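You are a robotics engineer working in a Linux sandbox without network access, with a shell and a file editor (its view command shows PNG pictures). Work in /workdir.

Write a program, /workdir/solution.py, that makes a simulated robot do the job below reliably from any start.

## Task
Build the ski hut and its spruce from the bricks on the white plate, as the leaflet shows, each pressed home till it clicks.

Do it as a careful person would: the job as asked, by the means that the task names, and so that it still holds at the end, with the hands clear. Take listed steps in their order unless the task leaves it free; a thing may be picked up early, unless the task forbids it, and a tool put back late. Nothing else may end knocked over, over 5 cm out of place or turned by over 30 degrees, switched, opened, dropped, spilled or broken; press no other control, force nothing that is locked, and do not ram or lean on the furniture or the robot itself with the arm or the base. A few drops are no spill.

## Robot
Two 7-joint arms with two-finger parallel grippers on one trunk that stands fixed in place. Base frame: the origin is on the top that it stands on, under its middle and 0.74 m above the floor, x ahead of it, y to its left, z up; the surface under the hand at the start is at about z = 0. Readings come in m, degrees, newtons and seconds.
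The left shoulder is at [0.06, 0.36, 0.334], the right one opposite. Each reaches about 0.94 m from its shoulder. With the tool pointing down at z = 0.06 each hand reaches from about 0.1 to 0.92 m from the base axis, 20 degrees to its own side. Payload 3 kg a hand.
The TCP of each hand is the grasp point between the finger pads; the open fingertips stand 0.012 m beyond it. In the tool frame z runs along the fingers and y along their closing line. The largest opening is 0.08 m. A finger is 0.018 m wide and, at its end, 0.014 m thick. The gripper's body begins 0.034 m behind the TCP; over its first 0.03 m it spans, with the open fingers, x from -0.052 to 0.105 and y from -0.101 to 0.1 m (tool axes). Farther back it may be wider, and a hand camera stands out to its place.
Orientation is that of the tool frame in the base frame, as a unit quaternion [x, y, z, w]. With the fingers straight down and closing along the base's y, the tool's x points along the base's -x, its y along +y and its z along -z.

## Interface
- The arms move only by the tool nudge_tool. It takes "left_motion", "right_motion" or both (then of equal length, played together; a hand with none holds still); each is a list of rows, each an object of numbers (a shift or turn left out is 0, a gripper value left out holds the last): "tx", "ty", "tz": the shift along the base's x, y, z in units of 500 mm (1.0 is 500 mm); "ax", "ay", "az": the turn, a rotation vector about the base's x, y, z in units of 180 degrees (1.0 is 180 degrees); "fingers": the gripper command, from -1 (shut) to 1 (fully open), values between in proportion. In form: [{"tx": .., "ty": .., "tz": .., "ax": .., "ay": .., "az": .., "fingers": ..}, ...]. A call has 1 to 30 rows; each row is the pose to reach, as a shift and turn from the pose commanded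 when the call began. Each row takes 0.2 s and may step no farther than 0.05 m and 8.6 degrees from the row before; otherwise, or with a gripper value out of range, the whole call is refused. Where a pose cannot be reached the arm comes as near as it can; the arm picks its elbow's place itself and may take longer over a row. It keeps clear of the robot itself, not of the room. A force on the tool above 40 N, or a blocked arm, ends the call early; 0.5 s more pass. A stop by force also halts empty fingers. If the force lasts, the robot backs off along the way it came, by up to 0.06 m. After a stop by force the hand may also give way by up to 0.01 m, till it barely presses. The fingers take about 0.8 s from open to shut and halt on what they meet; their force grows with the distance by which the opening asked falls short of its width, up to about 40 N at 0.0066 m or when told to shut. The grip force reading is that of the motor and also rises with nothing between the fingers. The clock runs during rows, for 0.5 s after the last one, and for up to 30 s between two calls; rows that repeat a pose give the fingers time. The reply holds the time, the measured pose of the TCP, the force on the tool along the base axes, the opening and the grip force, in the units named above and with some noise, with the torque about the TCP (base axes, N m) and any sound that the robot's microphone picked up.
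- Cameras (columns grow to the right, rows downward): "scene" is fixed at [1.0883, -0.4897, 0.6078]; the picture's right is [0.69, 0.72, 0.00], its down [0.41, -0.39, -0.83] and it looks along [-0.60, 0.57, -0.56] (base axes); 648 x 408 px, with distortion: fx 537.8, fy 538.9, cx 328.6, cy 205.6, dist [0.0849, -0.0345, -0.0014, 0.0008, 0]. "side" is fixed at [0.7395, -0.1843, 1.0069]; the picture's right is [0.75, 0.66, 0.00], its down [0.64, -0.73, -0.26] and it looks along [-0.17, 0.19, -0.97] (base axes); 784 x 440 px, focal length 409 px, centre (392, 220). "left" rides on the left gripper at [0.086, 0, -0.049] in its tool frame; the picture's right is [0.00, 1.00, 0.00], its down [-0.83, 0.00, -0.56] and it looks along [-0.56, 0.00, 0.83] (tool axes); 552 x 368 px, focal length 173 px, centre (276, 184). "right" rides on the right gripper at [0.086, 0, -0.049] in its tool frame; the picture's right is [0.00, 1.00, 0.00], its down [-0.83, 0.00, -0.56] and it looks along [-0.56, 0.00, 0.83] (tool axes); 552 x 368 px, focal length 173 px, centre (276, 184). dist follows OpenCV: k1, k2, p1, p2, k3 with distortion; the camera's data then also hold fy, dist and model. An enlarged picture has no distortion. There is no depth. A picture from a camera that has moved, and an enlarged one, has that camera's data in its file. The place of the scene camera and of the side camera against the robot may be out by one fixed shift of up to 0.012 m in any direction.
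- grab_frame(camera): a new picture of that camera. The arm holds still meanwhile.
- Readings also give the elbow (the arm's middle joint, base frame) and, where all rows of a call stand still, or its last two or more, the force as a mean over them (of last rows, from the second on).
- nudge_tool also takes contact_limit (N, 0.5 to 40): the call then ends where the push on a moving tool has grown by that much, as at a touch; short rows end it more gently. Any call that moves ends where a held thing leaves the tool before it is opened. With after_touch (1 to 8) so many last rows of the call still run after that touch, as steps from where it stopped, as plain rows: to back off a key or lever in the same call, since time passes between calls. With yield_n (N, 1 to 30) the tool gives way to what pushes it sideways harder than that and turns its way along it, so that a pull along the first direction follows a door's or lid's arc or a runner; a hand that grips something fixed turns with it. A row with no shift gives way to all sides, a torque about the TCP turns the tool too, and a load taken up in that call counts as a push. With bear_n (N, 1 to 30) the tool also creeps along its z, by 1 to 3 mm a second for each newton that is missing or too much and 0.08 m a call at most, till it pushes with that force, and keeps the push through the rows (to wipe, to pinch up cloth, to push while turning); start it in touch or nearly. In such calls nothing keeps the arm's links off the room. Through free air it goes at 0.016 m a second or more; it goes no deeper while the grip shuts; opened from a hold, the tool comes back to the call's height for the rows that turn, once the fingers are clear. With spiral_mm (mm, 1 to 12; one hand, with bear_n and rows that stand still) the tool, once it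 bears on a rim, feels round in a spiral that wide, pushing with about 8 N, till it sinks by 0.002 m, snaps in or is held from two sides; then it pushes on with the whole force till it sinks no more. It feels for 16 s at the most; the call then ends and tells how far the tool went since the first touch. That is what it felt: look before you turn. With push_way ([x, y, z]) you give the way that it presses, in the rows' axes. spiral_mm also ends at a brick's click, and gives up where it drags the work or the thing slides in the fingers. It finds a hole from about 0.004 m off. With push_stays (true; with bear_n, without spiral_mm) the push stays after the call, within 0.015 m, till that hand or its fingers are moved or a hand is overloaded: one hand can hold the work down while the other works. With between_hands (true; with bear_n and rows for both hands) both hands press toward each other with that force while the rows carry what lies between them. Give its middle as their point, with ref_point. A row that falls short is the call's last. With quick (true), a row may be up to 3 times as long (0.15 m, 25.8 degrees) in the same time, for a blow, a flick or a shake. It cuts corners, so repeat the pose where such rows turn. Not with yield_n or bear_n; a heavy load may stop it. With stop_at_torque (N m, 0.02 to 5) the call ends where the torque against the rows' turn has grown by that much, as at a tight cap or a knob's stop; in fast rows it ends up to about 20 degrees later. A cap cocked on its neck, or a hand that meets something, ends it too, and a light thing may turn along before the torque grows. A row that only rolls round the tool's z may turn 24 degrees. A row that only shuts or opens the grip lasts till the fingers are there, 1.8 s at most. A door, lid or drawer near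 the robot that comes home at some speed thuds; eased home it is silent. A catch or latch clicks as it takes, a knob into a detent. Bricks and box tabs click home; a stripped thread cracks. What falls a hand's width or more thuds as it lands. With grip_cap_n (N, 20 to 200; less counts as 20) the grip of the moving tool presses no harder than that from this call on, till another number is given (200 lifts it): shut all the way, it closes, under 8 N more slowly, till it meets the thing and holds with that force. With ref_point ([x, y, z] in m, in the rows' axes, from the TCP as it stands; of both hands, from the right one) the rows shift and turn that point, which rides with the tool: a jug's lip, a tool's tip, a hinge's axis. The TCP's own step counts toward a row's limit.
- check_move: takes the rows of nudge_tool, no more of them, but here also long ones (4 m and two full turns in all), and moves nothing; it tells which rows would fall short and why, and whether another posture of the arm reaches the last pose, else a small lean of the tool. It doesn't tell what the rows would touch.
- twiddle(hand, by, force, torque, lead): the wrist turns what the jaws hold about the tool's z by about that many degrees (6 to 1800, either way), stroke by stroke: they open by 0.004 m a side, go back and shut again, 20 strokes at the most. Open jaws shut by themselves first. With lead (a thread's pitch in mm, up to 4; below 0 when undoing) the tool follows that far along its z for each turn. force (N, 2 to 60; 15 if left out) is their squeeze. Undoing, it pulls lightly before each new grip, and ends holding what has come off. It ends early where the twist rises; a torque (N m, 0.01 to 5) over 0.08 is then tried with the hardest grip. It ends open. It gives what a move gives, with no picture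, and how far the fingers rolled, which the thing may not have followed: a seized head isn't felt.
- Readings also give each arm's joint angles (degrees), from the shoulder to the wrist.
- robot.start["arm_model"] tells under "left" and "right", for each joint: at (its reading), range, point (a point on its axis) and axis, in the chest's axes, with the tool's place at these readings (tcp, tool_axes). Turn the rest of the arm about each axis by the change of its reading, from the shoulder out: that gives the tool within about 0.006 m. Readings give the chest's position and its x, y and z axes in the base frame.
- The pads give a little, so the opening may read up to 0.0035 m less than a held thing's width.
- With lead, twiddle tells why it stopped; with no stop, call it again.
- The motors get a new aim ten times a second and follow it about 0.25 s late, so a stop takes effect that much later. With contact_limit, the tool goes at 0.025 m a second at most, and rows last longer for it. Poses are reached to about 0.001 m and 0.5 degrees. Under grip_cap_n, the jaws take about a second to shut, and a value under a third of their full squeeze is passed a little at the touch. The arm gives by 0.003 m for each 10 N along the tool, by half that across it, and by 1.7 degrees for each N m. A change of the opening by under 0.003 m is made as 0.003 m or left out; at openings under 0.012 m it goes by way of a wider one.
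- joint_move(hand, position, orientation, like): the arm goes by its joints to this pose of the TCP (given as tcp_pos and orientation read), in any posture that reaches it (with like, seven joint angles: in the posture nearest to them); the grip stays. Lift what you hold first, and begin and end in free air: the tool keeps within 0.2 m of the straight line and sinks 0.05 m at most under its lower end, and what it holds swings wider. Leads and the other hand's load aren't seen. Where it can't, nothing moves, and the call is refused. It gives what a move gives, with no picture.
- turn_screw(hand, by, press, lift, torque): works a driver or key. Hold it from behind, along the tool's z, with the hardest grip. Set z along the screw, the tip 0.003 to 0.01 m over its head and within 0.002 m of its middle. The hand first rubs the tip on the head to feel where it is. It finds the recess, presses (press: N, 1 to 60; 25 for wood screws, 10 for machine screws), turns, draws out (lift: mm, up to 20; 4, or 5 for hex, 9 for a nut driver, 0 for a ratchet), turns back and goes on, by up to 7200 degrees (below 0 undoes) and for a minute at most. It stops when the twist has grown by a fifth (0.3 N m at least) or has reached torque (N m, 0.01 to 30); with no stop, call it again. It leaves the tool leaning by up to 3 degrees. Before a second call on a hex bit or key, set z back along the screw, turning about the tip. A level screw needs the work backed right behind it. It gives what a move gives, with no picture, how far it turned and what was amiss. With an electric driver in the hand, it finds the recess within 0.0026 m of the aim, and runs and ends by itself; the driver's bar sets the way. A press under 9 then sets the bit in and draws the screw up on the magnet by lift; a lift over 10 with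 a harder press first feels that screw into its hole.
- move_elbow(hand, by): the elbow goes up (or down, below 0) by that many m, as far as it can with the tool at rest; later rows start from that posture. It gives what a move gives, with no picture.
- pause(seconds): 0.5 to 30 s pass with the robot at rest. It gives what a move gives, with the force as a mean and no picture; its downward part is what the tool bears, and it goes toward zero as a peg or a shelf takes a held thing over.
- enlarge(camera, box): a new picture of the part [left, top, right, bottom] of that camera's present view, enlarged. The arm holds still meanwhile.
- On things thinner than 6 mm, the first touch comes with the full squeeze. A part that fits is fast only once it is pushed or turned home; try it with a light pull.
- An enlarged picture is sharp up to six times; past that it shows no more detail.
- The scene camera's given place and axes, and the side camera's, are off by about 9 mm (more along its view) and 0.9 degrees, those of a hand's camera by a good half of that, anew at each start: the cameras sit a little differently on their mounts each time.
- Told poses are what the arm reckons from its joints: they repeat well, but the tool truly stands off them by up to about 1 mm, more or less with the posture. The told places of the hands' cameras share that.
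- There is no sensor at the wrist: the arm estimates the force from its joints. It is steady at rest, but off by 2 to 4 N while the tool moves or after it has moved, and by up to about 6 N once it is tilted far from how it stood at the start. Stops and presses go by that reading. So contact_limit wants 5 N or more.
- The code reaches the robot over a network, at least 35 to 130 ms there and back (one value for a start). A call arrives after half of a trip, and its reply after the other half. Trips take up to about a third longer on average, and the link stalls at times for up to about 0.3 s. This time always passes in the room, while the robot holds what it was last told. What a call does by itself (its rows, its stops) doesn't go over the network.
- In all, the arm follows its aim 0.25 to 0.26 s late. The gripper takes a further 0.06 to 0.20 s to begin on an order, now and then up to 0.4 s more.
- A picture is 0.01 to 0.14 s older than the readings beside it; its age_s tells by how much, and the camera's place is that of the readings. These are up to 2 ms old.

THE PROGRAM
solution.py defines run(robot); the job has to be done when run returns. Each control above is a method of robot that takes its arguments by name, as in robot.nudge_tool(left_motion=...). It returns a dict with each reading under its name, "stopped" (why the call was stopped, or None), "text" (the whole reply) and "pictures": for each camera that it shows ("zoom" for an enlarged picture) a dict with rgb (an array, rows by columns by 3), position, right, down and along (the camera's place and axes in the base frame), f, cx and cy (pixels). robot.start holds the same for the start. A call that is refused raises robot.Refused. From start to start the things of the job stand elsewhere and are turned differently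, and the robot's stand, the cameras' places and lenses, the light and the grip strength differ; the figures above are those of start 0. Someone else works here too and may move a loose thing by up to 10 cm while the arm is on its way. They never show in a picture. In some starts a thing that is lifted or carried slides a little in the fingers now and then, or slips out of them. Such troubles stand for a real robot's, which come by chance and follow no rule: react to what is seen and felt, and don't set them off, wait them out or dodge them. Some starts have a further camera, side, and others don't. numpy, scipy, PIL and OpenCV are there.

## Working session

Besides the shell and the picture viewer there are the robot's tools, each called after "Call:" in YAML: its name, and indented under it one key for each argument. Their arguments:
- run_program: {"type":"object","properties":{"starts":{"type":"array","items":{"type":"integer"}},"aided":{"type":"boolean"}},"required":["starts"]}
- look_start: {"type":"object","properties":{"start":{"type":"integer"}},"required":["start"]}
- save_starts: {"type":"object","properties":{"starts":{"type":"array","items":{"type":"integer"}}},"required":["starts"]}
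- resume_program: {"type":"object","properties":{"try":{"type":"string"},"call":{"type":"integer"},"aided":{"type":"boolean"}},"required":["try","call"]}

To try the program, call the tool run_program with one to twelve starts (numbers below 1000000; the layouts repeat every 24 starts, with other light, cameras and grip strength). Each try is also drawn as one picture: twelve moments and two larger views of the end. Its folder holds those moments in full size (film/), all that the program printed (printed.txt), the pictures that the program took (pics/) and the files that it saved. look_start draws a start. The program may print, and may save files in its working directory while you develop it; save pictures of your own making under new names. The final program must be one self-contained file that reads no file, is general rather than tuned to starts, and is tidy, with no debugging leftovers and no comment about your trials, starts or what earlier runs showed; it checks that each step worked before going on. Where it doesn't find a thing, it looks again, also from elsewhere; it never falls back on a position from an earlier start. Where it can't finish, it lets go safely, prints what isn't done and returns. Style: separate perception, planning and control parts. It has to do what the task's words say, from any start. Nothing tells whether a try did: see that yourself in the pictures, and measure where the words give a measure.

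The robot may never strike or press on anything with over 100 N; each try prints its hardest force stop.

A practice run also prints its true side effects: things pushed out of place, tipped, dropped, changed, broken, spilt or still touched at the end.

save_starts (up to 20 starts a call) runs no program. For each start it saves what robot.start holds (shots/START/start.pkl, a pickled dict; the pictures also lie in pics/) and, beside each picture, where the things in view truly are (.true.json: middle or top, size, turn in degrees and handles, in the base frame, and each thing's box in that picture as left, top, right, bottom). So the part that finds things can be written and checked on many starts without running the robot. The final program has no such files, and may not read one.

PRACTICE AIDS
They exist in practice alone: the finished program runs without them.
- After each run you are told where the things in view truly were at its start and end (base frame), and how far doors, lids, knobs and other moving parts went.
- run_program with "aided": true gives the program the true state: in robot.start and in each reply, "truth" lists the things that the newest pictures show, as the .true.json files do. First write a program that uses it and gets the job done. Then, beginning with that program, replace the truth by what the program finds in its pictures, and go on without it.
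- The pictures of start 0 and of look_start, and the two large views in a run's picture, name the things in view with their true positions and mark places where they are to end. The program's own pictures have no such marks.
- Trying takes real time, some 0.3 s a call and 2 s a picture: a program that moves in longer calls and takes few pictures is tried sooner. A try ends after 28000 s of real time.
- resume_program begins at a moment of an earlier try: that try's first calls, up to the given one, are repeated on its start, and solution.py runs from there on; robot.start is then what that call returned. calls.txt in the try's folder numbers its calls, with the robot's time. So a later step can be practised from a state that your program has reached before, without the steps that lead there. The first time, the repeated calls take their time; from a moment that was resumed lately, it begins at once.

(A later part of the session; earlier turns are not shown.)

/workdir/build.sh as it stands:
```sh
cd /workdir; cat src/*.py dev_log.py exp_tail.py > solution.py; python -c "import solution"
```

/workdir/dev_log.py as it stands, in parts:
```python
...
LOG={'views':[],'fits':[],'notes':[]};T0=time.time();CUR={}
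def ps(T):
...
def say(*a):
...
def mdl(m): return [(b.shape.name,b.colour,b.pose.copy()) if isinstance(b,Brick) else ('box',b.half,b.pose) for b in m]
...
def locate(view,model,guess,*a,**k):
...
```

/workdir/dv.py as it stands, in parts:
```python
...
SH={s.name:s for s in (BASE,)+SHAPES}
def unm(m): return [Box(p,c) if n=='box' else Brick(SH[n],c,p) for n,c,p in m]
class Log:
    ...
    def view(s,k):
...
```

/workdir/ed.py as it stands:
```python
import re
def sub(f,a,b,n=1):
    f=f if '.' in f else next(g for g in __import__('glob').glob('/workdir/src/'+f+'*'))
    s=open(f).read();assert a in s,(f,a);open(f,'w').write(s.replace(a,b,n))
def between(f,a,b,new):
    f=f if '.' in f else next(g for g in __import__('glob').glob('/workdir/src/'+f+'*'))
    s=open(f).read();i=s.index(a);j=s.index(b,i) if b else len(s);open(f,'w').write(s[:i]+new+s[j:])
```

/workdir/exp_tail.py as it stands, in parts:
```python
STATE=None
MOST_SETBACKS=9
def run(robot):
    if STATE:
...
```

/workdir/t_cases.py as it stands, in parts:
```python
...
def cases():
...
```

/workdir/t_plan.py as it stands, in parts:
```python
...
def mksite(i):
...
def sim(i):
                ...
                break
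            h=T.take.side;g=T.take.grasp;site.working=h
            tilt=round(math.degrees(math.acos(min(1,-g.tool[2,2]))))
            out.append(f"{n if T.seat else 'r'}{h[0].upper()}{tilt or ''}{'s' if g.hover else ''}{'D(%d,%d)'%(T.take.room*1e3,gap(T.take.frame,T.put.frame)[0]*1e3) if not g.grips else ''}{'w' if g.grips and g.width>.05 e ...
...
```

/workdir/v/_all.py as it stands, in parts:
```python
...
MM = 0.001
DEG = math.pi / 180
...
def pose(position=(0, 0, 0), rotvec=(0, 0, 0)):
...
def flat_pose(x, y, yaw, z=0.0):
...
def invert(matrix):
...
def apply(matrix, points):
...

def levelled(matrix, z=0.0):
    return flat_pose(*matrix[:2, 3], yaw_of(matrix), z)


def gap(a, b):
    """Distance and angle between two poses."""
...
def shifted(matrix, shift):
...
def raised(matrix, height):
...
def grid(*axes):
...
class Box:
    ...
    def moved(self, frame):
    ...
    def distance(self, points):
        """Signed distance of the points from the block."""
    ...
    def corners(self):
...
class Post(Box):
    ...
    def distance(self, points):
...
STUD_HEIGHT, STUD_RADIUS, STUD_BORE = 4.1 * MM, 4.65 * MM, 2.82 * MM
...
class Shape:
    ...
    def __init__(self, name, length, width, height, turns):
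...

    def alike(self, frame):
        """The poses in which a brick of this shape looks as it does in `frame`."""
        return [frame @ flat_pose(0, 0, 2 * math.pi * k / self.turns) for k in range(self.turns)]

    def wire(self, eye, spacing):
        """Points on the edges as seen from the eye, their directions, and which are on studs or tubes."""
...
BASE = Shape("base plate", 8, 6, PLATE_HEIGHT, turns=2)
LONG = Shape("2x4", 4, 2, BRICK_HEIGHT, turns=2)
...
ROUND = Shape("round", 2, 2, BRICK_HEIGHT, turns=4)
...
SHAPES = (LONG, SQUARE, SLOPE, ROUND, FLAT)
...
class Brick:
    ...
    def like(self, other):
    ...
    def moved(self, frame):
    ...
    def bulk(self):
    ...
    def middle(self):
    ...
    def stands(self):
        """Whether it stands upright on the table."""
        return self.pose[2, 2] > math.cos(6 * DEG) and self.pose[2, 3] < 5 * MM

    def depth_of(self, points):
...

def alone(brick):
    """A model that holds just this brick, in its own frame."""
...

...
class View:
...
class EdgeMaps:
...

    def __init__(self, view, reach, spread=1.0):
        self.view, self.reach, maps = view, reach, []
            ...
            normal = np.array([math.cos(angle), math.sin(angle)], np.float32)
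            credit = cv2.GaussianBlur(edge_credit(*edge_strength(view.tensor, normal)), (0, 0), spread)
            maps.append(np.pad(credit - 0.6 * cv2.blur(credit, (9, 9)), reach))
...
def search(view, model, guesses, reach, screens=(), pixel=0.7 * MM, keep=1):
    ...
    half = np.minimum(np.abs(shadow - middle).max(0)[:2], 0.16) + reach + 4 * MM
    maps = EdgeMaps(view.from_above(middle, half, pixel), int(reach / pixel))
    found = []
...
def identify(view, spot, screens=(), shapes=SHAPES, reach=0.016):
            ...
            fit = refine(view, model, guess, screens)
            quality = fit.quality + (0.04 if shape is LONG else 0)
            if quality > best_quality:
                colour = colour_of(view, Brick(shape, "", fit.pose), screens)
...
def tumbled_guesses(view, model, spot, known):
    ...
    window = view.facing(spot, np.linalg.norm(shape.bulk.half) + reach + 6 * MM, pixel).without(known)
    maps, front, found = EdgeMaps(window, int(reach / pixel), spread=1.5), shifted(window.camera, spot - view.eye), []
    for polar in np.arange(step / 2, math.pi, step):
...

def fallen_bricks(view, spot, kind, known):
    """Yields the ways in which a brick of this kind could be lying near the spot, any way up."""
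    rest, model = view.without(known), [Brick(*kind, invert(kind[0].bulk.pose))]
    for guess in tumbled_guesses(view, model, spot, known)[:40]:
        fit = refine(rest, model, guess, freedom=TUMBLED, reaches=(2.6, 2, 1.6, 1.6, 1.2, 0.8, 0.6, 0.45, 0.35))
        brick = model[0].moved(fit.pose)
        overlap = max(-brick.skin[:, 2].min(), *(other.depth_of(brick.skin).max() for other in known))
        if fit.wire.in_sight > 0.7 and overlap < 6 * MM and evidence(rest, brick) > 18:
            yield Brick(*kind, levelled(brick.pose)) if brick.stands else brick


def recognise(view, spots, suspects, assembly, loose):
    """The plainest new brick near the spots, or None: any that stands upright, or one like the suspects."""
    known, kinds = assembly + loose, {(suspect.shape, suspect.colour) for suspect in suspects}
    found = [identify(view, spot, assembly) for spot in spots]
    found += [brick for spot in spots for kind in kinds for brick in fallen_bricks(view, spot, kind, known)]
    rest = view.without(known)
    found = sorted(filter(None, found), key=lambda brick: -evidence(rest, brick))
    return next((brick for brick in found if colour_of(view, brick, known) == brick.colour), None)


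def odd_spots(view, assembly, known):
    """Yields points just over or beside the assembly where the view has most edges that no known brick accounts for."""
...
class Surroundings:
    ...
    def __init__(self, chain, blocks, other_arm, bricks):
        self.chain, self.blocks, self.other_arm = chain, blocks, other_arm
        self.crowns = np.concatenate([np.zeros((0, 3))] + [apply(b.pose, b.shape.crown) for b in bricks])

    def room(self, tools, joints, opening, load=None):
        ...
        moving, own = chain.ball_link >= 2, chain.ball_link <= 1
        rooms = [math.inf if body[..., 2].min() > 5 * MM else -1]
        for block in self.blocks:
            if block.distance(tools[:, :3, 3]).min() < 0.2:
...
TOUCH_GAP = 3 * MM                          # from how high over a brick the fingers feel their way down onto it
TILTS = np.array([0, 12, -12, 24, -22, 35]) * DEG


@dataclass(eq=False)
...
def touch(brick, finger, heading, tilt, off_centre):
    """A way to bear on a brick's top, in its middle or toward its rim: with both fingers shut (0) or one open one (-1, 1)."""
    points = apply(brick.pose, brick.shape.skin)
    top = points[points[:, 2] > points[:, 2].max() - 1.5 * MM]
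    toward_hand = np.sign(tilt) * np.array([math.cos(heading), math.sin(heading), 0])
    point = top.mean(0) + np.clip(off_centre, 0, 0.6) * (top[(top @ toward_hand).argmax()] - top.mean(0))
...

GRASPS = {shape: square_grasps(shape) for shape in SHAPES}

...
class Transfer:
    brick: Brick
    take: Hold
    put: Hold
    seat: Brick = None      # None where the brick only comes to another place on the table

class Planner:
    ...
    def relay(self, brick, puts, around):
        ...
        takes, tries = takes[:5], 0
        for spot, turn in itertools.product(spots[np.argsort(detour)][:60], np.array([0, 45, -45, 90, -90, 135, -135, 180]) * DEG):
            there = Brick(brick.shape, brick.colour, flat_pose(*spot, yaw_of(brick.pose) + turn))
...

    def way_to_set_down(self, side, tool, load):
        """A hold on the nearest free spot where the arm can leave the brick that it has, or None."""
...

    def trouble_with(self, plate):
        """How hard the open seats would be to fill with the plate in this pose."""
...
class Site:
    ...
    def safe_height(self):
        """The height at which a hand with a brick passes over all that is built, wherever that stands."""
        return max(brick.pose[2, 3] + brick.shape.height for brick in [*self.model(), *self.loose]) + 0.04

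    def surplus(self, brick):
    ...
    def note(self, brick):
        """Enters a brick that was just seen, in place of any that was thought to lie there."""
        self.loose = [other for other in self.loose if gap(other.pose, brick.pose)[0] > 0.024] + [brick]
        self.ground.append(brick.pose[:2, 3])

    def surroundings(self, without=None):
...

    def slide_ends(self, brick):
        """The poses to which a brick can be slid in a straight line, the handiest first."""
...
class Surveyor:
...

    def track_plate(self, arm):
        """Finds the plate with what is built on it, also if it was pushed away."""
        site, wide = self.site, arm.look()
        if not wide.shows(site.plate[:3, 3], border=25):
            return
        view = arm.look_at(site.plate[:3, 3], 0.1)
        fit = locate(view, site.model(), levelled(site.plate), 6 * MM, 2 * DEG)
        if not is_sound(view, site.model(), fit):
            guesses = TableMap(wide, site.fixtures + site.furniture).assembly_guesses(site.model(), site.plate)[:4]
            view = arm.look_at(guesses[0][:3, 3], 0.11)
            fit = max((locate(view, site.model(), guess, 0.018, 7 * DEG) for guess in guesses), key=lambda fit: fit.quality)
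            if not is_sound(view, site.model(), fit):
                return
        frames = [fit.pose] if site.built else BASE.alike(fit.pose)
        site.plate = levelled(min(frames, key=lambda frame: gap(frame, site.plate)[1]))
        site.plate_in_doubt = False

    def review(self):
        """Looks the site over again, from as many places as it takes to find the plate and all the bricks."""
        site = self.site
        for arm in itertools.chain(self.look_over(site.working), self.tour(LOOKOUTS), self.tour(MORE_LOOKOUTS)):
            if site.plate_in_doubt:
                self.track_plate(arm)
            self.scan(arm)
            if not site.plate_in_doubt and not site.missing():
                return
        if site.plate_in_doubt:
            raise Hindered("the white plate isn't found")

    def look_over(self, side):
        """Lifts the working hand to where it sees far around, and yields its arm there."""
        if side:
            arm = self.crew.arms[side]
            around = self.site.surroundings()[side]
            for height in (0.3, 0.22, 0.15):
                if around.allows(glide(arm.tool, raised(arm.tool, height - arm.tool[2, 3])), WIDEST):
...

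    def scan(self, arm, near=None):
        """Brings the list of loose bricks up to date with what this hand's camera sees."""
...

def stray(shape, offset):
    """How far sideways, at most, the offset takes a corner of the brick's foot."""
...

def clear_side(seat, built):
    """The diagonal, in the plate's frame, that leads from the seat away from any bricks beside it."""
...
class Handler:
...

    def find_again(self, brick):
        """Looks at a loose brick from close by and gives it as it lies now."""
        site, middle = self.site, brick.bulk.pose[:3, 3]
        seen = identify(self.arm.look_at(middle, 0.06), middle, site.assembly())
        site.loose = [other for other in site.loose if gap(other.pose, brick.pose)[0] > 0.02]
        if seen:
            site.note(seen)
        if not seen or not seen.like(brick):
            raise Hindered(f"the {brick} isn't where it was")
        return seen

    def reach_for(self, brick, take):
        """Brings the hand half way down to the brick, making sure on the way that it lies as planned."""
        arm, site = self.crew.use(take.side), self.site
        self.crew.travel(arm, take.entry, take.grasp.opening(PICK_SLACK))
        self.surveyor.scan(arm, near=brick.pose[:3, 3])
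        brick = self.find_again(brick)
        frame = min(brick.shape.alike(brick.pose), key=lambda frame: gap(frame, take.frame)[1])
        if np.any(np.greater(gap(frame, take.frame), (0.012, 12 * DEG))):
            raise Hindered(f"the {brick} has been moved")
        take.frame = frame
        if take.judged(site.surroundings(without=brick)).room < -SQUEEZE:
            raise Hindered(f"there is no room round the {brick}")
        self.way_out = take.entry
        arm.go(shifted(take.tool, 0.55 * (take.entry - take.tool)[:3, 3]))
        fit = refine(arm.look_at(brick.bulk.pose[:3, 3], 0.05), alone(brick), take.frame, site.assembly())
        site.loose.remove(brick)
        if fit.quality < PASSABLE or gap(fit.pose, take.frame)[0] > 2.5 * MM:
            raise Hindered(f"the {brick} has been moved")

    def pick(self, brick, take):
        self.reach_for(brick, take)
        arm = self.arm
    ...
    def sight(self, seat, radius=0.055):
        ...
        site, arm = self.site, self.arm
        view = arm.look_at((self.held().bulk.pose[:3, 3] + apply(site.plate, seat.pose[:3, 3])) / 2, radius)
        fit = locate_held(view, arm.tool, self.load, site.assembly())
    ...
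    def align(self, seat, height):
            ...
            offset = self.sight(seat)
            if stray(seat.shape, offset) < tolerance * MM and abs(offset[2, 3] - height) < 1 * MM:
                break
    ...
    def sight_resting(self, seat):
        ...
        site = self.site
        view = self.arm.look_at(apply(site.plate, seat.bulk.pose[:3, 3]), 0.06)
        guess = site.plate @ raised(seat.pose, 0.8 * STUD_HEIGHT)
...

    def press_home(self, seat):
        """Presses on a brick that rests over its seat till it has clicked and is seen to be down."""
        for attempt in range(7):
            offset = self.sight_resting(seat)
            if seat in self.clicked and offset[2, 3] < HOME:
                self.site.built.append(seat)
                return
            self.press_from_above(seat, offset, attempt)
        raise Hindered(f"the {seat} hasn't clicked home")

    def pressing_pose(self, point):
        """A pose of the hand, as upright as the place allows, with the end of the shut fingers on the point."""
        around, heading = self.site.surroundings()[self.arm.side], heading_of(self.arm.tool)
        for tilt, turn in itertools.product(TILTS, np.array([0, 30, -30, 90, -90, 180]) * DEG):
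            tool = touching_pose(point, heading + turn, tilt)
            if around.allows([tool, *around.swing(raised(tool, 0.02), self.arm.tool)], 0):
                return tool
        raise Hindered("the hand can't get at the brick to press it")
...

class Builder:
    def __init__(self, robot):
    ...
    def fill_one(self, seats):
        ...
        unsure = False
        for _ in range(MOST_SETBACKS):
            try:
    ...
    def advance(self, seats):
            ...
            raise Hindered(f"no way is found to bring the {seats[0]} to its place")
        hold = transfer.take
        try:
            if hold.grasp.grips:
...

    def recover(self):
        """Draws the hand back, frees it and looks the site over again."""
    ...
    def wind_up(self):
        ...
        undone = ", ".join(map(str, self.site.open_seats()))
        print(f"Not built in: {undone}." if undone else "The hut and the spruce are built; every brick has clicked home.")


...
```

```bash
cd /workdir && python - <<'EOF'
from ed import *
sub('c1','def __init__(self, view, reach, spread=1.0):','def __init__(self, view, reach):')
sub('c1','(0, 0), spread)','(0, 0), 1.0)')
sub('c3',', int(reach / pixel), spread=1.5)',', int(reach / pixel))')
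between('c3','def fallen_bricks(','def odd_spots(','''def fallen_bricks(view, spot, kind, known):
    """Yields the ways in which a brick of this kind could be lying near the spot, other than upright on the table."""
    rest, model = view.without(known), [Brick(*kind, invert(kind[0].bulk.pose))]
    for guess in tumbled_guesses(view, model, spot, known)[:150]:
        fit = refine(rest, model, guess, freedom=TUMBLED, reaches=(2.6, 2, 1.6, 1.6, 1.2, 0.8, 0.6, 0.45, 0.35))
        brick = model[0].moved(fit.pose)
        if fit.quality > PASSABLE and fit.wire.in_sight > 0.7 and not brick.stands and evidence(rest, brick) > 18:
            if max(-brick.skin[:, 2].min(), *(other.depth_of(brick.skin).max() for other in known)) < 6 * MM:
                yield brick


def recognise(view, spots, suspects, assembly, loose):
    """The plainest new brick near the spots, or None: any that stands upright, or a fallen one like the suspects."""
    known, kinds = assembly + loose, {(suspect.shape, suspect.colour) for suspect in suspects}
    found = [identify(view, spot, assembly) for spot in spots]
    found += [brick for spot in spots for kind in kinds for brick in fallen_bricks(view, spot, kind, known)]
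    rest = view.without(known)
    found = sorted(filter(None, found), key=lambda brick: -evidence(rest, brick) - 10 * brick.stands)
    return next((brick for brick in found if colour_of(view, brick, known) == brick.colour), None)


''')
# ---------- planning
sub('e_','''        self.crowns = np.concatenate([np.zeros((0, 3))] + [apply(b.pose, b.shape.crown) for b in bricks])
''','''        tops = [apply(brick.pose, brick.shape.crown) if brick.pose[2, 2] > 0.99 else brick.skin for brick in bricks]
        self.crowns = np.concatenate([np.zeros((0, 3)), *tops])
''')
sub('e_','''        rooms = [math.inf if body[..., 2].min() > 5 * MM else -1]
''','''        over_table = min(body[..., 2].min(), (balls[..., 2] - chain.ball_radius)[:, moving].min())
        rooms = [math.inf if over_table > 5 * MM else -1]
''')
sub('e_','''GRASPS = {shape''','''def table_room(tool, opening):
    """By how much the hand is higher than it has to be to clear the table."""
    fingers = np.concatenate([block.corners() for block in finger_blocks(opening)])
    return min(apply(tool, HAND_POINTS)[:, 2].min() - 6 * MM, apply(tool, fingers)[:, 2].min() - 1.5 * MM)


def best_release(load, width):
    """How to let go of a held brick so that it comes to lie as nearly upright as it can.

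    Gives the cost, and the brick's pose for a hand that is over the origin and heads along x.
    """
    tools = [tool_pose((0, 0, 0), 0, tilt * DEG) for tilt in range(0, 360, 5)]
    lifts = [-load.moved(tool).skin[:, 2].min() for tool in tools]
    heights = [apply(tool @ load.pose, load.shape.centre_of_mass)[2] + lift for tool, lift in zip(tools, lifts)]
    leans = [math.acos(min(1, (tool @ load.pose)[2, 2])) for tool in tools]

    def lean_at_rest(k):
        lowest = min((k, k - 1, k + 1), key=lambda j: heights[j % len(tools)])
        return leans[k % len(tools)] if lowest == k else lean_at_rest(lowest)

    options = []
    for k in range(-5, 17):
        drop = max(0, -table_room(raised(tools[k], lifts[k]), width))
        cost = max(lean_at_rest(k - 2), lean_at_rest(k + 2)) + 0.5 * leans[k] + drop / 0.04
        options.append((cost, raised(tools[k], lifts[k] + drop) @ load.pose))
    return min(options, key=lambda option: option[0])


def pinches(brick):
    """Ways to hold a brick that lies any way up by two opposite walls; those that can turn it upright come first."""
    shape, grasps = brick.shape, []
    first = math.atan2(brick.pose[2, 1], brick.pose[2, 0]) if shape is ROUND else 0
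    for angle in first + np.arange(0, 360, 30 if shape is ROUND else 90) * DEG:
        axis = np.array([math.cos(angle), math.sin(angle), 0])
        (x, y, z), width = brick.pose[:3, :3] @ axis, np.ptp(shape.corners @ axis)
        if abs(z) > math.sin(40 * DEG):
            continue
        upright = tool_pose(apply(brick.pose, shape.centre_of_mass - axis * (axis @ shape.centre_of_mass)), math.atan2(-x, y), 0, math.asin(z))
        pads = grid((-5 * MM, 0, 5 * MM), (1.2 * MM - width / 2, width / 2 - 1.2 * MM), (-2 * MM, 3 * MM, 8 * MM))
        for tilt, (aside, up) in itertools.product(PINCH_TILTS, grid(np.arange(-12, 13, 4), np.arange(0, 21, 3)) * MM):
            tool = upright @ pose((aside, 0, -up), (0, tilt, 0))
            load = brick.moved(invert(tool))
            bearing = (load.depth_of(pads) > 0.8 * MM).reshape(3, 2, 3).all(1).mean()
            if bearing and table_room(tool, width + PICK_SLACK) > 0 and load.skin[:, 2].min() > -0.03:
                cost = best_release(load, width)[0] + 1.2 * (1 - bearing) + 15 * math.hypot(aside, up) + 1.5 * abs(z)
                grasps.append(Grasp(invert(load.pose), width, cost + 0.1 * abs(tilt) + 5 * width))
    return sorted(grasps, key=lambda grasp: grasp.cost)


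GRASPS = {shape''')
sub('e_','''TILTS = np.array([0, 12, -12, 24, -22, 35]) * DEG
''','''TILTS = np.array([0, 12, -12, 24, -22, 35]) * DEG
PINCH_TILTS = np.array([-25, -12, 0, 20, 35, 50]) * DEG
''')
sub('e_','''    points = apply(brick.pose, brick.shape.skin)
    top = points[points[:, 2] > points[:, 2].max() - 1.5 * MM]
''','''    top = brick.skin[brick.skin[:, 2] > brick.skin[:, 2].max() - 1.5 * MM]
''')
sub('e_','''    take: Hold
    put: Hold
''','''    take: Hold              # None where the brick already rests over its seat
    put: Hold
''')
between('e_','    def way_to_set_down(','    def trouble_with(','''    def way_to_set_down(self, side, tool, load, without=None):
        """A hold on a handy free spot where the arm can leave the brick that it has at `tool`, or None."""
        around, spots = self.site.surroundings(without), self.untried_spots(without)
        grasp = Grasp(invert(load.pose), np.ptp(apply(load.pose, load.shape.corners)[:, 1]), 0)
        _, release = best_release(load, grasp.width)
        spots = spots[np.argsort(self.site.awkwardness(spots, without) + 2 * np.linalg.norm(spots - tool[:2, 3], axis=1))]
        puts = (Hold(side, grasp, flat_pose(*spot, heading_of(tool) + turn) @ release).judged(around)
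                for spot, turn in itertools.product(spots[:150], TURNS))
        puts = itertools.islice((put for put in puts if put.cost < 0.5), 12)
        return next((put for put in puts if around[side].connects(tool, put.entry, grasp.width, load)), None)

    def righting(self, brick, _, around):
        """A transfer that takes a fallen brick to a free spot and turns it toward upright on the way."""
        takes = (Hold(side, grasp, brick.pose).judged(around) for grasp in pinches(brick) for side in around)
        takes = feasible(itertools.islice((take for take in takes if take.cost < math.inf and self.bad_marks(take) < 2), 40))
        for take in sorted(takes, key=lambda take: take.grasp.cost + 0.5 * take.cost + self.bad_marks(take))[:8]:
            put = self.approachable(take, around) and self.way_to_set_down(take.side, take.entry, brick.moved(invert(take.tool)), brick)
            if put:
                return Transfer(brick, take, put)
        return None

    def clearing(self, brick, seats):
        """A transfer that deals with a brick which lies on the assembly: it goes home if it is over its seat, else away."""
        site = copy.copy(self.site)
        site.loose = [other for other in site.loose if other is not brick]
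        for seat in seats:
            if site.is_over(brick, seat):
                for put in self.seat_holds(seat, site)[:1]:
                    return Transfer(brick, None, put, seat)
        return self.righting(brick, None, site.surroundings()) or self.slide(brick, None, site.surroundings())

    def next_transfer(self, seats):
        """The next transfer that brings one of these seats nearer to being filled, or None."""
        site, options, errands = self.site, [], []
        transfer = next(filter(None, (self.clearing(brick, seats) for brick in site.loose if site.touches_assembly(brick))), None)
        if transfer:
            return transfer
        for seat in seats:
            puts = self.seat_holds(seat, site)
            for brick in (brick for brick in site.loose if puts and brick.like(seat)):
                around = site.surroundings(without=brick)
                if brick.stands:
                    options += [(cost, Transfer(brick, take, put, seat), around) for cost, take, put in self.direct(brick, puts, around)]
                errands.append((brick, puts, around))
        for _, transfer, around in sorted(options, key=lambda option: option[0])[:6]:
            if self.passable(transfer, around):
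                return transfer
        means = [(self.relay if errand[0].stands else self.righting, errand) for errand in errands]
        means += [(self.slide, errand) for errand in errands]
        return next(filter(None, (plan(*errand) for plan, errand in means)), None)

''')
sub('e_','np.array([0, 45, -45, 90, -90, 135, -135, 180]) * DEG):','TURNS):')
sub('e_','PINCH_TILTS = ','TURNS = np.array([0, 45, -45, 90, -90, 135, -135, 180]) * DEG\nPINCH_TILTS = ')
# ---------- site
sub('f_','''        return max(brick.pose[2, 3] + brick.shape.height for brick in [*self.model(), *self.loose]) + 0.04
''','''        return max(brick.skin[:, 2].max() for brick in [*self.model(), *self.loose]) + 0.036
''')
sub('f_','''if gap(other.pose, brick.pose)[0] > 0.024] + [brick]
        self.ground.append(brick.pose[:2, 3])
''','''if brick.depth_of(other.skin).max() < 4 * MM] + [brick]
        self.ground.append(brick.middle[:2])

    def touches_assembly(self, brick):
        """Whether a fallen brick lies on the assembly or leans on it."""
        return not brick.stands and min(other.bulk.distance(brick.skin).min() for other in self.assembly()) < 3 * MM

    def is_over(self, brick, seat):
        """Whether the brick rests on the studs of this seat so that it can be drawn into line and pressed home."""
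        offsets = [invert(self.plate @ seat.pose) @ frame for frame in brick.shape.alike(brick.pose)]
        return brick.like(seat) and any(stray(seat.shape, offset) < 6 * MM and offset[2, 2] > math.cos(7 * DEG)
                                        and offset[2, 3] < 3 * STUD_HEIGHT for offset in offsets)
''')
between('f_','    def slide_ends(','','''    def awkwardness(self, spots, without=None):
        """How hard a brick would be to grip at each (x, y): for want of room, or for lying too near or far."""
        to_bricks, to_blocks = self.clearance(np.insert(spots, 2, 0.012, axis=1), without)
        spans = np.array([np.linalg.norm(spots - chain.shoulder[:2], axis=1) for chain in self.chains.values()])
        strain = np.abs(spans - 0.54).min(0) - 0.16
        return np.maximum([(0.055 - to_bricks) / 0.03, (0.1 - to_bricks) / 0.2, (0.15 - to_blocks) / 0.07, strain / 0.08], 0).sum(0)

    def slide_ends(self, brick):
        """The poses to which a brick can be slid in a straight line, the handiest first."""
        skin, ends = surface_points([brick.bulk], 0.011), []
        least = min(4 * MM, np.min(self.clearance(skin, brick)) - 0.5 * MM)
        for angle in np.arange(0, 360, 15) * DEG:
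            shifts = np.outer(np.arange(1, 4 if self.touches_assembly(brick) else 19) * 0.01, (math.cos(angle), math.sin(angle), 0))
            spots = brick.middle + shifts
            free = self.on_ground(spots) & (np.min(self.clearance(skin + shifts[:, None], brick), (0, 2)) > least)
            ends += [(cost + 2 * np.linalg.norm(shift), shifted(brick.pose, shift))
                     for cost, shift, ok in zip(self.awkwardness(spots[:, :2], brick), shifts, np.cumprod(free)) if ok][2::2]
        return [end for _, end in sorted(ends, key=lambda entry: entry[0])]


''')
between('i_','def stray(','def clear_side','')
sub('b_','def alone(brick):','''def sideways(shape, offset):
    """How far sideways, at most, the offset takes a corner of the brick's foot."""
    foot = shape.corners[shape.corners[:, 2] == 0]
    return np.linalg.norm((apply(offset, foot) - foot)[:, :2], axis=1).max()


def alone(brick):''')
sub('f_','stray(seat','sideways(seat',9);sub('i_','stray(seat','sideways(seat',9)
EOF
cat > t_right.py <<'EOF'
from t_cases import *
import sys
from t_plan import mksite
for s in SHAPES: print(s.name,np.round(s.centre_of_mass*1e3,1))
EOF
sed -n 1,30p t_plan.py
```

```text
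from dv import *
import sys
rooms=pickle.load(open('v/rooms.pkl','rb'))
def parse(name):
    col=name.split()[0]
    sh=BASE if 'base' in name else LONG if 'four' in name else SLOPE if 'slop' in name else ROUND if 'round' in name else FLAT if 'plate' in name else SQUARE
    return sh,col
def mksite(i):
    s=tr.start(i);site=Site({h:Chain(s['arm_model'][h],chest_pose(s)) for h in ('left','right')})
    for t in tr.truth(i):
        sh,col=parse(t['name']);P=flat_pose(*t['centre'][:2],t['yaw']*DEG)
        if sh is BASE: site.plate=P
        else: site.loose.append(Brick(sh,col,P));site.ground.append(P[:2,3])
    foot,bins=rooms[i]
    if i not in (6,20): foot=flat_pose(0.523,0.236,0);bins=[(flat_pose(1.01,0.34,0,0.0575),np.array([0.113,0.077,0.0575]))]
    site.furniture=leaflet_blocks(foot)+[Box(p,h) for p,h in bins]
    site.ground+=[c.shoulder[:2] for c in site.chains.values()]+list(apply(foot,[(-.2,0,0),(.2,0,0)])[:,:2])
    return site
def sim(i):
    site=mksite(i);pl=Planner(site);out=[];t0=time.time();site.working='right'
    tb=[pl.trouble_with(p) for p in BASE.alike(site.plate)];site.plate=BASE.alike(site.plate)[int(np.argmin(tb))]
    for n,seats in STEPS.items():
        todo=list(seats)
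        while todo:
            if not any(b.like(s) for b in site.loose for s in todo):
                sp=site.free_spots();site.loose.append(Brick(todo[0].shape,todo[0].colour,flat_pose(*sp[len(sp)//2],0)))
            T=pl.next_transfer(todo) if len(out)<40 else None
            if T is None:
                out.append(f'[{n}:NONE {[len(pl.seat_holds(s,site)) for s in todo]} {[(int(b.pose[0,3]*1e3),int(b.pose[1,3]*1e3),round(yaw_of(b.pose)/DEG)) for b in site.loose if b.like(todo[0])]}]');site.built+=todo
                for s in todo: site.loose.remove(next(b for b in site.loose if b.like(s))) if any(b.like(s) for b in site.loose) else 0
```

```bash
cd /workdir && python - <<'EOF'
from ed import *
between('h_','    def track_plate(self, arm):','    def look_over(','''    def track_plate(self, arm):
        """Finds the plate with what is built on it, also if it was pushed away; gives a close view of it, or None."""
        site, wide = self.site, arm.look()
        if not wide.shows(site.plate[:3, 3], border=25):
            return None
        view = arm.look_at(site.plate[:3, 3], 0.11)
        fit = locate(view, site.model(), levelled(site.plate), 6 * MM, 2 * DEG)
        if not is_sound(view, site.model(), fit):
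            guesses = TableMap(wide, site.fixtures + site.furniture).assembly_guesses(site.model(), site.plate)[:4]
            view = arm.look_at(guesses[0][:3, 3], 0.11)
            fit = max((locate(view, site.model(), guess, 0.018, 7 * DEG) for guess in guesses), key=lambda fit: fit.quality)
            if not is_sound(view, site.model(), fit):
                return None
        frames = [fit.pose] if site.built else BASE.alike(fit.pose)
        site.plate = levelled(min(frames, key=lambda frame: gap(frame, site.plate)[1]))
        site.plate_in_doubt = False
        return view

    def review(self):
        """Looks the site over again, from as many places as it takes to find the plate and all the bricks."""
        site = self.site
        for arm in itertools.chain(self.look_over(site.working), self.tour(LOOKOUTS), self.tour(MORE_LOOKOUTS)):
            close = self.track_plate(arm)
            self.scan(arm)
            if site.missing():
                self.scan(arm, fallen=True)
            if site.missing() and close:
                spots = itertools.islice(odd_spots(close, site.assembly(), site.assembly() + site.loose), 4)
                site.note(recognise(close, list(spots), site.missing(), site.assembly(), site.loose))
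            if not site.plate_in_doubt and not site.missing():
                return
        if site.plate_in_doubt:
            raise Hindered("the white plate isn't found")

''')
between('h_','    def scan(self, arm','','''    def scan(self, arm, near=None, fallen=False):
        """Brings the list of loose bricks up to date with what this hand's camera sees, with `fallen` also those not upright."""
        site = self.site
        table = TableMap(arm.look(), site.fixtures + site.furniture + site.assembly())
        site.loose = [brick for brick in site.loose if not table.is_bare(brick)]
        table.explain([brick for brick in site.loose if site.surplus(brick) <= 0])
        for spot in itertools.islice(filter(site.within_reach, table.spots()), 10 if fallen else 40):
            if site.missing() or near is not None and math.dist(spot[:2], near[:2]) < 0.08:
                view = arm.look_at(spot, 0.065)
                brick = (recognise(view, [spot], site.missing(), site.assembly(), site.loose) if fallen
                         else identify(view, spot, site.assembly()))
                site.note(brick)
                table.explain([brick] if brick else [])


''')
sub('f_','''        """Enters a brick that was just seen, in place of any that was thought to lie there."""
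        self.loose = [other for other in self.loose if brick.depth_of(other.skin).max() < 4 * MM] + [brick]
        self.ground.append(brick.middle[:2])
''','''        """Enters a brick that was just seen, if any, in place of those that were thought to lie there."""
        if brick:
            self.loose = [other for other in self.loose if brick.depth_of(other.skin).max() < 3 * MM
                          and math.dist(brick.middle, other.middle) > 8 * MM] + [brick]
            self.ground.append(brick.middle[:2])
''')
sub('c3','''            quality = fit.quality + (0.04 if shape is LONG else 0)
''','''            quality = min(fit.quality + (0.04 if shape is LONG else 0), TRUSTED / 0.3 * fit.share(fit.wire.on_stud))
''')
between('i_','    def find_again(','    def pick(','''    def find_again(self, brick):
        """Looks at a loose brick from close by and gives it as it lies now."""
        site, view = self.site, self.arm.look_at(brick.middle, 0.06)
        site.loose = [other for other in site.loose if not (other.like(brick) and math.dist(other.middle, brick.middle) < 0.02)]
        seen = identify(view, brick.middle, site.assembly()) if brick.stands else None
        seen = seen or recognise(view, [brick.middle], [brick], site.assembly(), site.loose)
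        site.note(seen)
        if not seen or not seen.like(brick):
            raise Hindered(f"the {brick} isn't where it was")
        return seen

    def reach_for(self, brick, take):
        """Brings the hand half way down to the brick, making sure on the way that it lies as planned."""
        arm, site = self.crew.use(take.side), self.site
        self.crew.travel(arm, take.entry, take.grasp.opening(PICK_SLACK))
        self.surveyor.scan(arm, near=brick.middle)
        brick = self.find_again(brick)
        turns = 72 if brick.shape is ROUND and not brick.stands else None       # then it doesn't matter where its studs are
        frame = min(brick.shape.alike(brick.pose, turns), key=lambda frame: gap(frame, take.frame)[1])
        if np.any(np.greater(gap(frame, take.frame), (0.012, 12 * DEG))):
            raise Hindered(f"the {brick} has been moved")
        take.frame = frame
        if take.judged(site.surroundings(without=brick)).room < -SQUEEZE:
            raise Hindered(f"there is no room round the {brick}")
        self.way_out = take.entry
        arm.go(shifted(take.tool, 0.55 * (take.entry - take.tool)[:3, 3]))
        fit = refine(arm.look_at(brick.middle, 0.05), alone(brick), brick.pose, site.assembly())
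        site.loose.remove(brick)
        if fit.quality < PASSABLE or gap(fit.pose, brick.pose)[0] > 2.5 * MM:
            raise Hindered(f"the {brick} has been moved")

''')
sub('b_','''    def alike(self, frame):
        """The poses in which a brick of this shape looks as it does in `frame`."""
        return [frame @ flat_pose(0, 0, 2 * math.pi * k / self.turns) for k in range(self.turns)]
''','''    def alike(self, frame, turns=None):
        """The poses in which a brick of this shape looks as it does in `frame`."""
        return [frame @ flat_pose(0, 0, yaw) for yaw in np.linspace(0, 2 * math.pi, turns or self.turns, endpoint=False)]
''')
sub('i_','self.held().bulk.pose[:3, 3]','self.held().middle')
sub('i_','apply(site.plate, seat.bulk.pose[:3, 3])','apply(site.plate, seat.middle)')
between('i_','    def press_home(self, seat):','    def pressing_pose','''    def press_home(self, seat):
        """Presses on a brick that rests over its seat till it is seen to be down and has clicked, or yields no more."""
        for attempt in range(7):
            offset = self.sight_resting(seat)
            if offset[2, 3] < HOME and (seat in self.clicked or attempt > 3):
                self.site.built.append(seat)
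                return
            self.press_from_above(seat, offset, attempt)
        raise Hindered(f"the {seat} hasn't clicked home")

    def resume(self, brick, seat, put):
        """Goes back to a brick that was left over its seat and presses it home."""
        self.crew.travel(self.crew.use(put.side), put.entry, put.grasp.opening(PICK_SLACK))
        self.site.loose.remove(brick)
        self.press_home(seat)

''')
between('j_','MOST_SETBACKS','class Builder','''MOST_TRIES = 16             # transfers for one brick, those that fail included


''')
sub('j_','range(MOST_SETBACKS)','range(MOST_TRIES)')
between('j_','        hold = transfer.take\n','    def recover(','''        handler, brick, hold = self.handler, transfer.brick, transfer.take or transfer.put
        try:
            if transfer.take is None:
                handler.resume(brick, transfer.seat, hold)
            elif not hold.grasp.grips:
                handler.slide(brick, hold, transfer.put)
            else:
                handler.pick(brick, hold)
                hold = transfer.put
                handler.place(transfer.seat, hold) if transfer.seat else handler.set_down(hold)
        except Hindered:
            self.planner.failures.append(hold)
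            raise

''')
sub('j_','''        print(f"Not built in: {undone}." if undone else "The hut and the spruce are built; every brick has clicked home.")
''','''        print(f"Not built in: {undone}." if undone else "The hut and the spruce are built.")
        for seat in self.site.built:
            if seat not in self.handler.clicked:
                print(f"The {seat} is down, but no click was heard.")
''')
sub('dev_log.py','''        g=T.take.grasp
''','''        if T.take is None: say('PLAN resume',T.brick);return T
        g=T.take.grasp
        if not T.brick.stands: say('STRAY',T.brick,ps(T.brick.pose),'take',ps(T.take.tool),'put',ps(T.put.tool),ps(T.put.frame))
''')
open('dev_log.py','a').write('''_rec0=recognise
def recognise(view,spots,sus,*a):
    t=time.process_time();b=_rec0(view,spots,sus,*a)
    LOG['fits'].append(dict(view=view.index,spot=spots[0].copy() if spots else None,model=mdl(alone(b)) if b else None,pose=b.pose.copy() if b else None,q=0))
    say('recognise',np.round(spots,3).tolist(),b,ps(b.pose)+' lean %.0f e %.0f'%(math.acos(min(1,b.pose[2,2]))/DEG,evidence(view,b)) if b else '','cpu %.1f'%(time.process_time()-t));return b
''')
sub('exp_tail.py','MOST_SETBACKS=9\n','')
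EOF
cat > t_right.py <<'EOF'
from t_cases import *
import sys
from t_plan import mksite
for s in SHAPES: print(s.name,np.round(s.centre_of_mass*1e3,1),end='; ')
print()
C=cases();lean=lambda P:round(math.acos(min(1,P[2,2]))/DEG)
for k,c in enumerate(C):
    if k%2!=int(sys.argv[1]): continue
    p=np.array(c['truth'][1])
    if not(c['truth'][3]>5 or p[2]>0.014): continue
    v=c['L'].view(c['views'][-1][1])
    if not v.shows(p,30): continue
    site=mksite(int(c['run'].split('t')[-1]));site.plate=c['plate'];site.built=[SEATS[i] for i in c['built']];site.loose=[b for b in unm(c['loose']) if b.pose[2,3]==0];site.furniture=unm(c['furniture']);site.ground=c['ground']
    kind=Brick(SH[c['kind'][0]],c['kind'][1],np.eye(4));b=recognise(v,[p],[kind],site.assembly(),site.loose)
    if not b or not b.like(kind): print(k,'not seen');continue
    site.note(b);pl=Planner(site);t=time.time();ar=site.surroundings(b)
    T=pl.righting(b,None,ar)
    if T:
        tl=lambda tool:round(math.atan2(-(flat_pose(0,0,-heading_of(tool))@tool)[0,2],-tool[2,2])/DEG)
        print(k,b,'A'*site.touches_assembly(b),'lean',lean(b.pose),'->',lean(T.put.frame),'drop %.0f'%(1e3*Brick(b.shape,'',T.put.frame).skin[:,2].min()),'tilts',tl(T.take.tool),tl(T.put.tool),'w %.0f'%(T.take.grasp.width*1e3),'tcp',np.round((T.take.grasp.tool[:3,3]-b.shape.centre_of_mass)*1e3),'cost %.1f'%T.take.grasp.cost,'t %.0f'%(time.time()-t),flush=True)
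    else: print(k,b,lean(b.pose),np.round(p,2),'NO PINCH; slide',bool(pl.slide(b,None,ar)),flush=True)
EOF
sh build.sh; export OMP_NUM_THREADS=1 OPENBLAS_NUM_THREADS=1; python t_right.py 0 > v/p.txt 2>&1 & python t_right.py 1 > v/t.txt 2>&1; wait; cat v/p.txt v/t.txt
```

```text
2x4 [ 0.   0.  10.9]; 2x2 [ 0.   0.  10.6]; slope [-0.3  0.   8.5]; round [ 0.   0.  10.6]; flat 2x2 [0.  0.  3.8]; 
Traceback (most recent call last):
  File "/workdir/t_right.py", line 20, in <module>
    print(k,b,'A'*site.touches_assembly(b),'lean',lean(b.pose),'->',lean(T.put.frame),'drop %.0f'%(1e3*Brick(b.shape,'',T.put.frame).skin[:,2].min()),'tilts',tl(T.take.tool),tl(T.put.tool),'w %.0f'%(T.take.grasp.width*1e3),'tcp',np.round((T.take.grasp.tool[:3,3]-b.shape.centre_of_mass)*1e3),'cost %.1f'%T.take.grasp.cost,'t %.0f'%(time.time()-t),flush=True)
              ~~~^~~~~~~~~~~~~~~~~~~~~~~~~
TypeError: can't multiply sequence by non-int of type 'numpy.bool'
2x4 [ 0.   0.  10.9]; 2x2 [ 0.   0.  10.6]; slope [-0.3  0.   8.5]; round [ 0.   0.  10.6]; flat 2x2 [0.  0.  3.8]; 
Traceback (most recent call last):
  File "/workdir/t_right.py", line 20, in <module>
    print(k,b,'A'*site.touches_assembly(b),'lean',lean(b.pose),'->',lean(T.put.frame),'drop %.0f'%(1e3*Brick(b.shape,'',T.put.frame).skin[:,2].min()),'tilts',tl(T.take.tool),tl(T.put.tool),'w %.0f'%(T.take.grasp.width*1e3),'tcp',np.round((T.take.grasp.tool[:3,3]-b.shape.centre_of_mass)*1e3),'cost %.1f'%T.take.grasp.cost,'t %.0f'%(time.time()-t),flush=True)
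              ~~~^~~~~~~~~~~~~~~~~~~~~~~~~
TypeError: can't multiply sequence by non-int of type 'numpy.bool'
```

```bash
cd /workdir && sed -i "s/'A'\*site.touches_assembly(b)/'A'*bool(site.touches_assembly(b))/" t_right.py; export OMP_NUM_THREADS=1 OPENBLAS_NUM_THREADS=1; timeout 560 python t_right.py 0 > v/p.txt 2>&1 & timeout 560 python t_right.py 1 > v/t.txt 2>&1; wait; cat v/p.txt v/t.txt
```

```text
2x4 [ 0.   0.  10.9]; 2x2 [ 0.   0.  10.6]; slope [-0.3  0.   8.5]; round [ 0.   0.  10.6]; flat 2x2 [0.  0.  3.8]; 
0 green slope A lean 2 -> 1 drop 0 tilts -12 -15 w 32 tcp [-4.  0.  9.] cost 0.6 t 6
2 green 2x4 A lean 22 -> 2 drop -0 tilts 0 -20 w 64 tcp [ 0.  0. 10.] cost 1.1 t 5
4 grey 2x2  lean 90 -> 30 drop -0 tilts 35 -25 w 32 tcp [18. -0. 12.] cost 1.7 t 5
6 brown round  lean 89 -> 44 drop 0 tilts 0 45 w 31 tcp [ 5. -3.  0.] cost 1.0 t 2
8 red slope  lean 91 -> 39 drop 0 tilts -12 40 w 32 tcp [-0. -0.  0.] cost 0.5 t 3
10 green slope  lean 140 -> 50 drop 10 tilts -25 65 w 32 tcp [-19.  -0.  -4.] cost 1.8 t 20
12 green slope  lean 139 -> 129 drop 0 tilts 35 45 w 32 tcp [-9. -0. -4.] cost 3.9 t 2
16 grey 2x2 A lean 1 -> 1 drop 0 tilts 35 35 w 32 tcp [-0. -0.  6.] cost 0.5 t 8
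20 white flat 2x2  lean 139 -> 114 drop 0 tilts 0 -25 w 32 tcp [ -0. -15. -11.] cost 5.7 t 11
22 red slope  lean 90 -> 38 drop 0 tilts -12 40 w 32 tcp [ 3. -0. -0.] cost 0.6 t 2
24 brown 2x4 179 [ 0.55 -0.09  0.01] NO PINCH; slide True
26 grey 2x2  lean 90 -> 33 drop 0 tilts -12 45 w 32 tcp [ 3.  0. -0.] cost 0.6 t 3
30 grey 2x2 A lean 1 -> 1 drop 0 tilts 35 35 w 32 tcp [-0. -4.  6.] cost 0.5 t 8
32 red slope 140 [ 0.55 -0.06  0.01] NO PINCH; slide True
34 brown 2x4 A lean 2 -> 0 drop 0 tilts 35 35 w 32 tcp [-12.  -0.  15.] cost 1.6 t 12
36 brown 2x4 A lean 88 -> 18 drop 1 tilts -25 45 w 64 tcp [ 0. -9.  0.] cost 0.9 t 3
38 green slope 91 [0.93 0.06 0.02] NO PINCH; slide False
42 green 2x4  lean 90 -> 25 drop 0 tilts -25 40 w 64 tcp [-0. -6.  0.] cost 0.7 t 3
44 red slope  lean 140 -> 95 drop -0 tilts 20 -25 w 32 tcp [-9.  0. -4.] cost 3.8 t 2
46 grey 2x2  lean 179 -> 105 drop 0 tilts -25 50 w 32 tcp [ 0.  8. -9.] cost 3.2 t 9
48 red slope A lean 112 -> 50 drop 0 tilts -12 50 w 32 tcp [10.  0.  0.] cost 1.0 t 4
52 green 2x4  lean 90 -> 33 drop 0 tilts -12 45 w 64 tcp [-0. -3. -0.] cost 0.7 t 3
2x4 [ 0.   0.  10.9]; 2x2 [ 0.   0.  10.6]; slope [-0.3  0.   8.5]; round [ 0.   0.  10.6]; flat 2x2 [0.  0.  3.8]; 
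1 grey 2x2 A lean 1 -> 1 drop -0 tilts 0 0 w 32 tcp [-0.  0.  3.] cost 0.2 t 8
3 yellow 2x2 A lean 22 -> 0 drop -0 tilts -12 10 w 32 tcp [3. 0. 4.] cost 0.3 t 4
5 brown 2x2 A lean 3 -> 2 drop 0 tilts 0 5 w 32 tcp [-0. -0.  3.] cost 0.3 t 7
7 red slope  lean 140 -> 95 drop 0 tilts 20 -25 w 32 tcp [-9. -0. -4.] cost 3.8 t 2
9 red slope  lean 140 -> 50 drop 14 tilts -25 65 w 32 tcp [-14.  -0.  -4.] cost 1.6 t 2
11 brown 2x4  lean 89 -> 37 drop 0 tilts -12 40 w 64 tcp [-0.  0. -0.] cost 0.7 t 4
13 red slope  lean 140 -> 50 drop 10 tilts -25 65 w 32 tcp [-19.   0.  -4.] cost 1.9 t 10
15 green 2x4 A lean 1 -> 0 drop -0 tilts 0 0 w 32 tcp [-0. -0.  3.] cost 0.2 t 8
17 brown 2x2 A lean 3 -> 1 drop -0 tilts 0 0 w 32 tcp [0. 8. 3.] cost 0.4 t 10
19 yellow 2x2  lean 180 -> 108 drop 8 tilts -12 60 w 32 tcp [ 8. -0. -6.] cost 3.0 t 6
23 grey 2x2 A lean 0 -> 0 drop -0 tilts 0 0 w 32 tcp [0. 0. 9.] cost 0.7 t 9
Traceback (most recent call last):
  File "/workdir/t_right.py", line 17, in <module>
    T=pl.righting(b,None,ar)
  File "/workdir/v/_all.py", line 1562, in righting
    takes = (Hold(side, grasp, brick.pose).judged(around) for grasp in pinches(brick) for side in around)
                                                                       ~~~~~~~^^^^^^^
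  File "/workdir/v/_all.py", line 1397, in pinches
    cost = best_release(load, width)[0] + 1.2 * (1 - bearing) + 15 * math.hypot(aside, up) + 1.5 * abs(z)
           ~~~~~~~~~~~~^^^^^^^^^^^^^
  File "/workdir/v/_all.py", line 1367, in best_release
    leans = [math.acos(min(1, (tool @ load.pose)[2, 2])) for tool in tools]
             ~~~~~~~~~^^^^^^^^^^^^^^^^^^^^^^^^^^^^^^^^^^
ValueError: math domain error
```

```bash
cd /workdir && python - <<'EOF'
from ed import *
sub('a_','def levelled(','''def lean_of(matrix):
    return math.acos(np.clip(matrix[2, 2], -1, 1))


def levelled(''')
sub('e_','math.acos(min(1, (tool @ load.pose)[2, 2]))','lean_of(tool @ load.pose)')
sub('e_','+ 0.5 * leans[k] + drop / 0.04','+ leans[k] + drop / 0.025')
sub('b_','self.pose[2, 2] > math.cos(6 * DEG)','lean_of(self.pose) < 6 * DEG')
sub('f_','offset[2, 2] > math.cos(7 * DEG)','lean_of(offset) < 7 * DEG')
sub('e_','brick.pose[2, 2] > 0.99','lean_of(brick.pose) < 8 * DEG')
EOF
cat > t_dbg.py <<'EOF'
from t_cases import *
from t_plan import mksite
C=cases()
for k in (24,32,38):
    c=C[k];p=np.array(c['truth'][1]);v=c['L'].view(c['views'][-1][1])
    site=mksite(int(c['run'].split('t')[-1]));site.plate=c['plate'];site.built=[SEATS[i] for i in c['built']];site.loose=[b for b in unm(c['loose']) if b.pose[2,3]==0];site.furniture=unm(c['furniture']);site.ground=c['ground']
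    kind=Brick(SH[c['kind'][0]],c['kind'][1],np.eye(4));b=recognise(v,[p],[kind],site.assembly(),site.loose);site.note(b);pl=Planner(site);ar=site.surroundings(b)
    G=pinches(b);H=[Hold(s,g,b.pose).judged(ar) for g in G for s in ar];F=feasible(H)
    print(k,ps(b.pose),len(G),len(F),'best room',max(h.room for h in H),[(str(o),round(1e3*o.bulk.distance(b.skin).min())) for o in site.loose+site.assembly() if o is not b and o.bulk.distance(b.skin).min()<0.03])
    for t in F[:3]: print('  ',t.side,round(t.grasp.cost,2),pl.approachable(t,ar),bool(pl.way_to_set_down(t.side,t.entry,b.moved(invert(t.tool)),b)),len(pl.untried_spots(b)))
    if k==38:
        print([ (t.side,ps(t.tool)) for t in itertools.islice(pl.touches(b,ar),2)],len(site.slide_ends(b)))
EOF
python t_dbg.py
```

```text
24 (552.26 -87.07 20.71 | -179.38 -0.85 -0.19) 598 800 best room 0.02773008529631891 [('white base plate', 27)]
   left 3.74 True False 128
   right 3.74 True False 128
   left 3.77 True False 128
32 (552.50 -61.72 14.01 | 179.39 40.15 -55.58) 200 225 best room 0.012498123953859026 [('white base plate', 15)]
   left 3.0 True False 238
   left 3.07 True False 238
   left 3.18 True False 238
38 (940.17 53.65 15.61 | -157.23 -89.39 153.21) 402 0 best room -inf []
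[] 30
```

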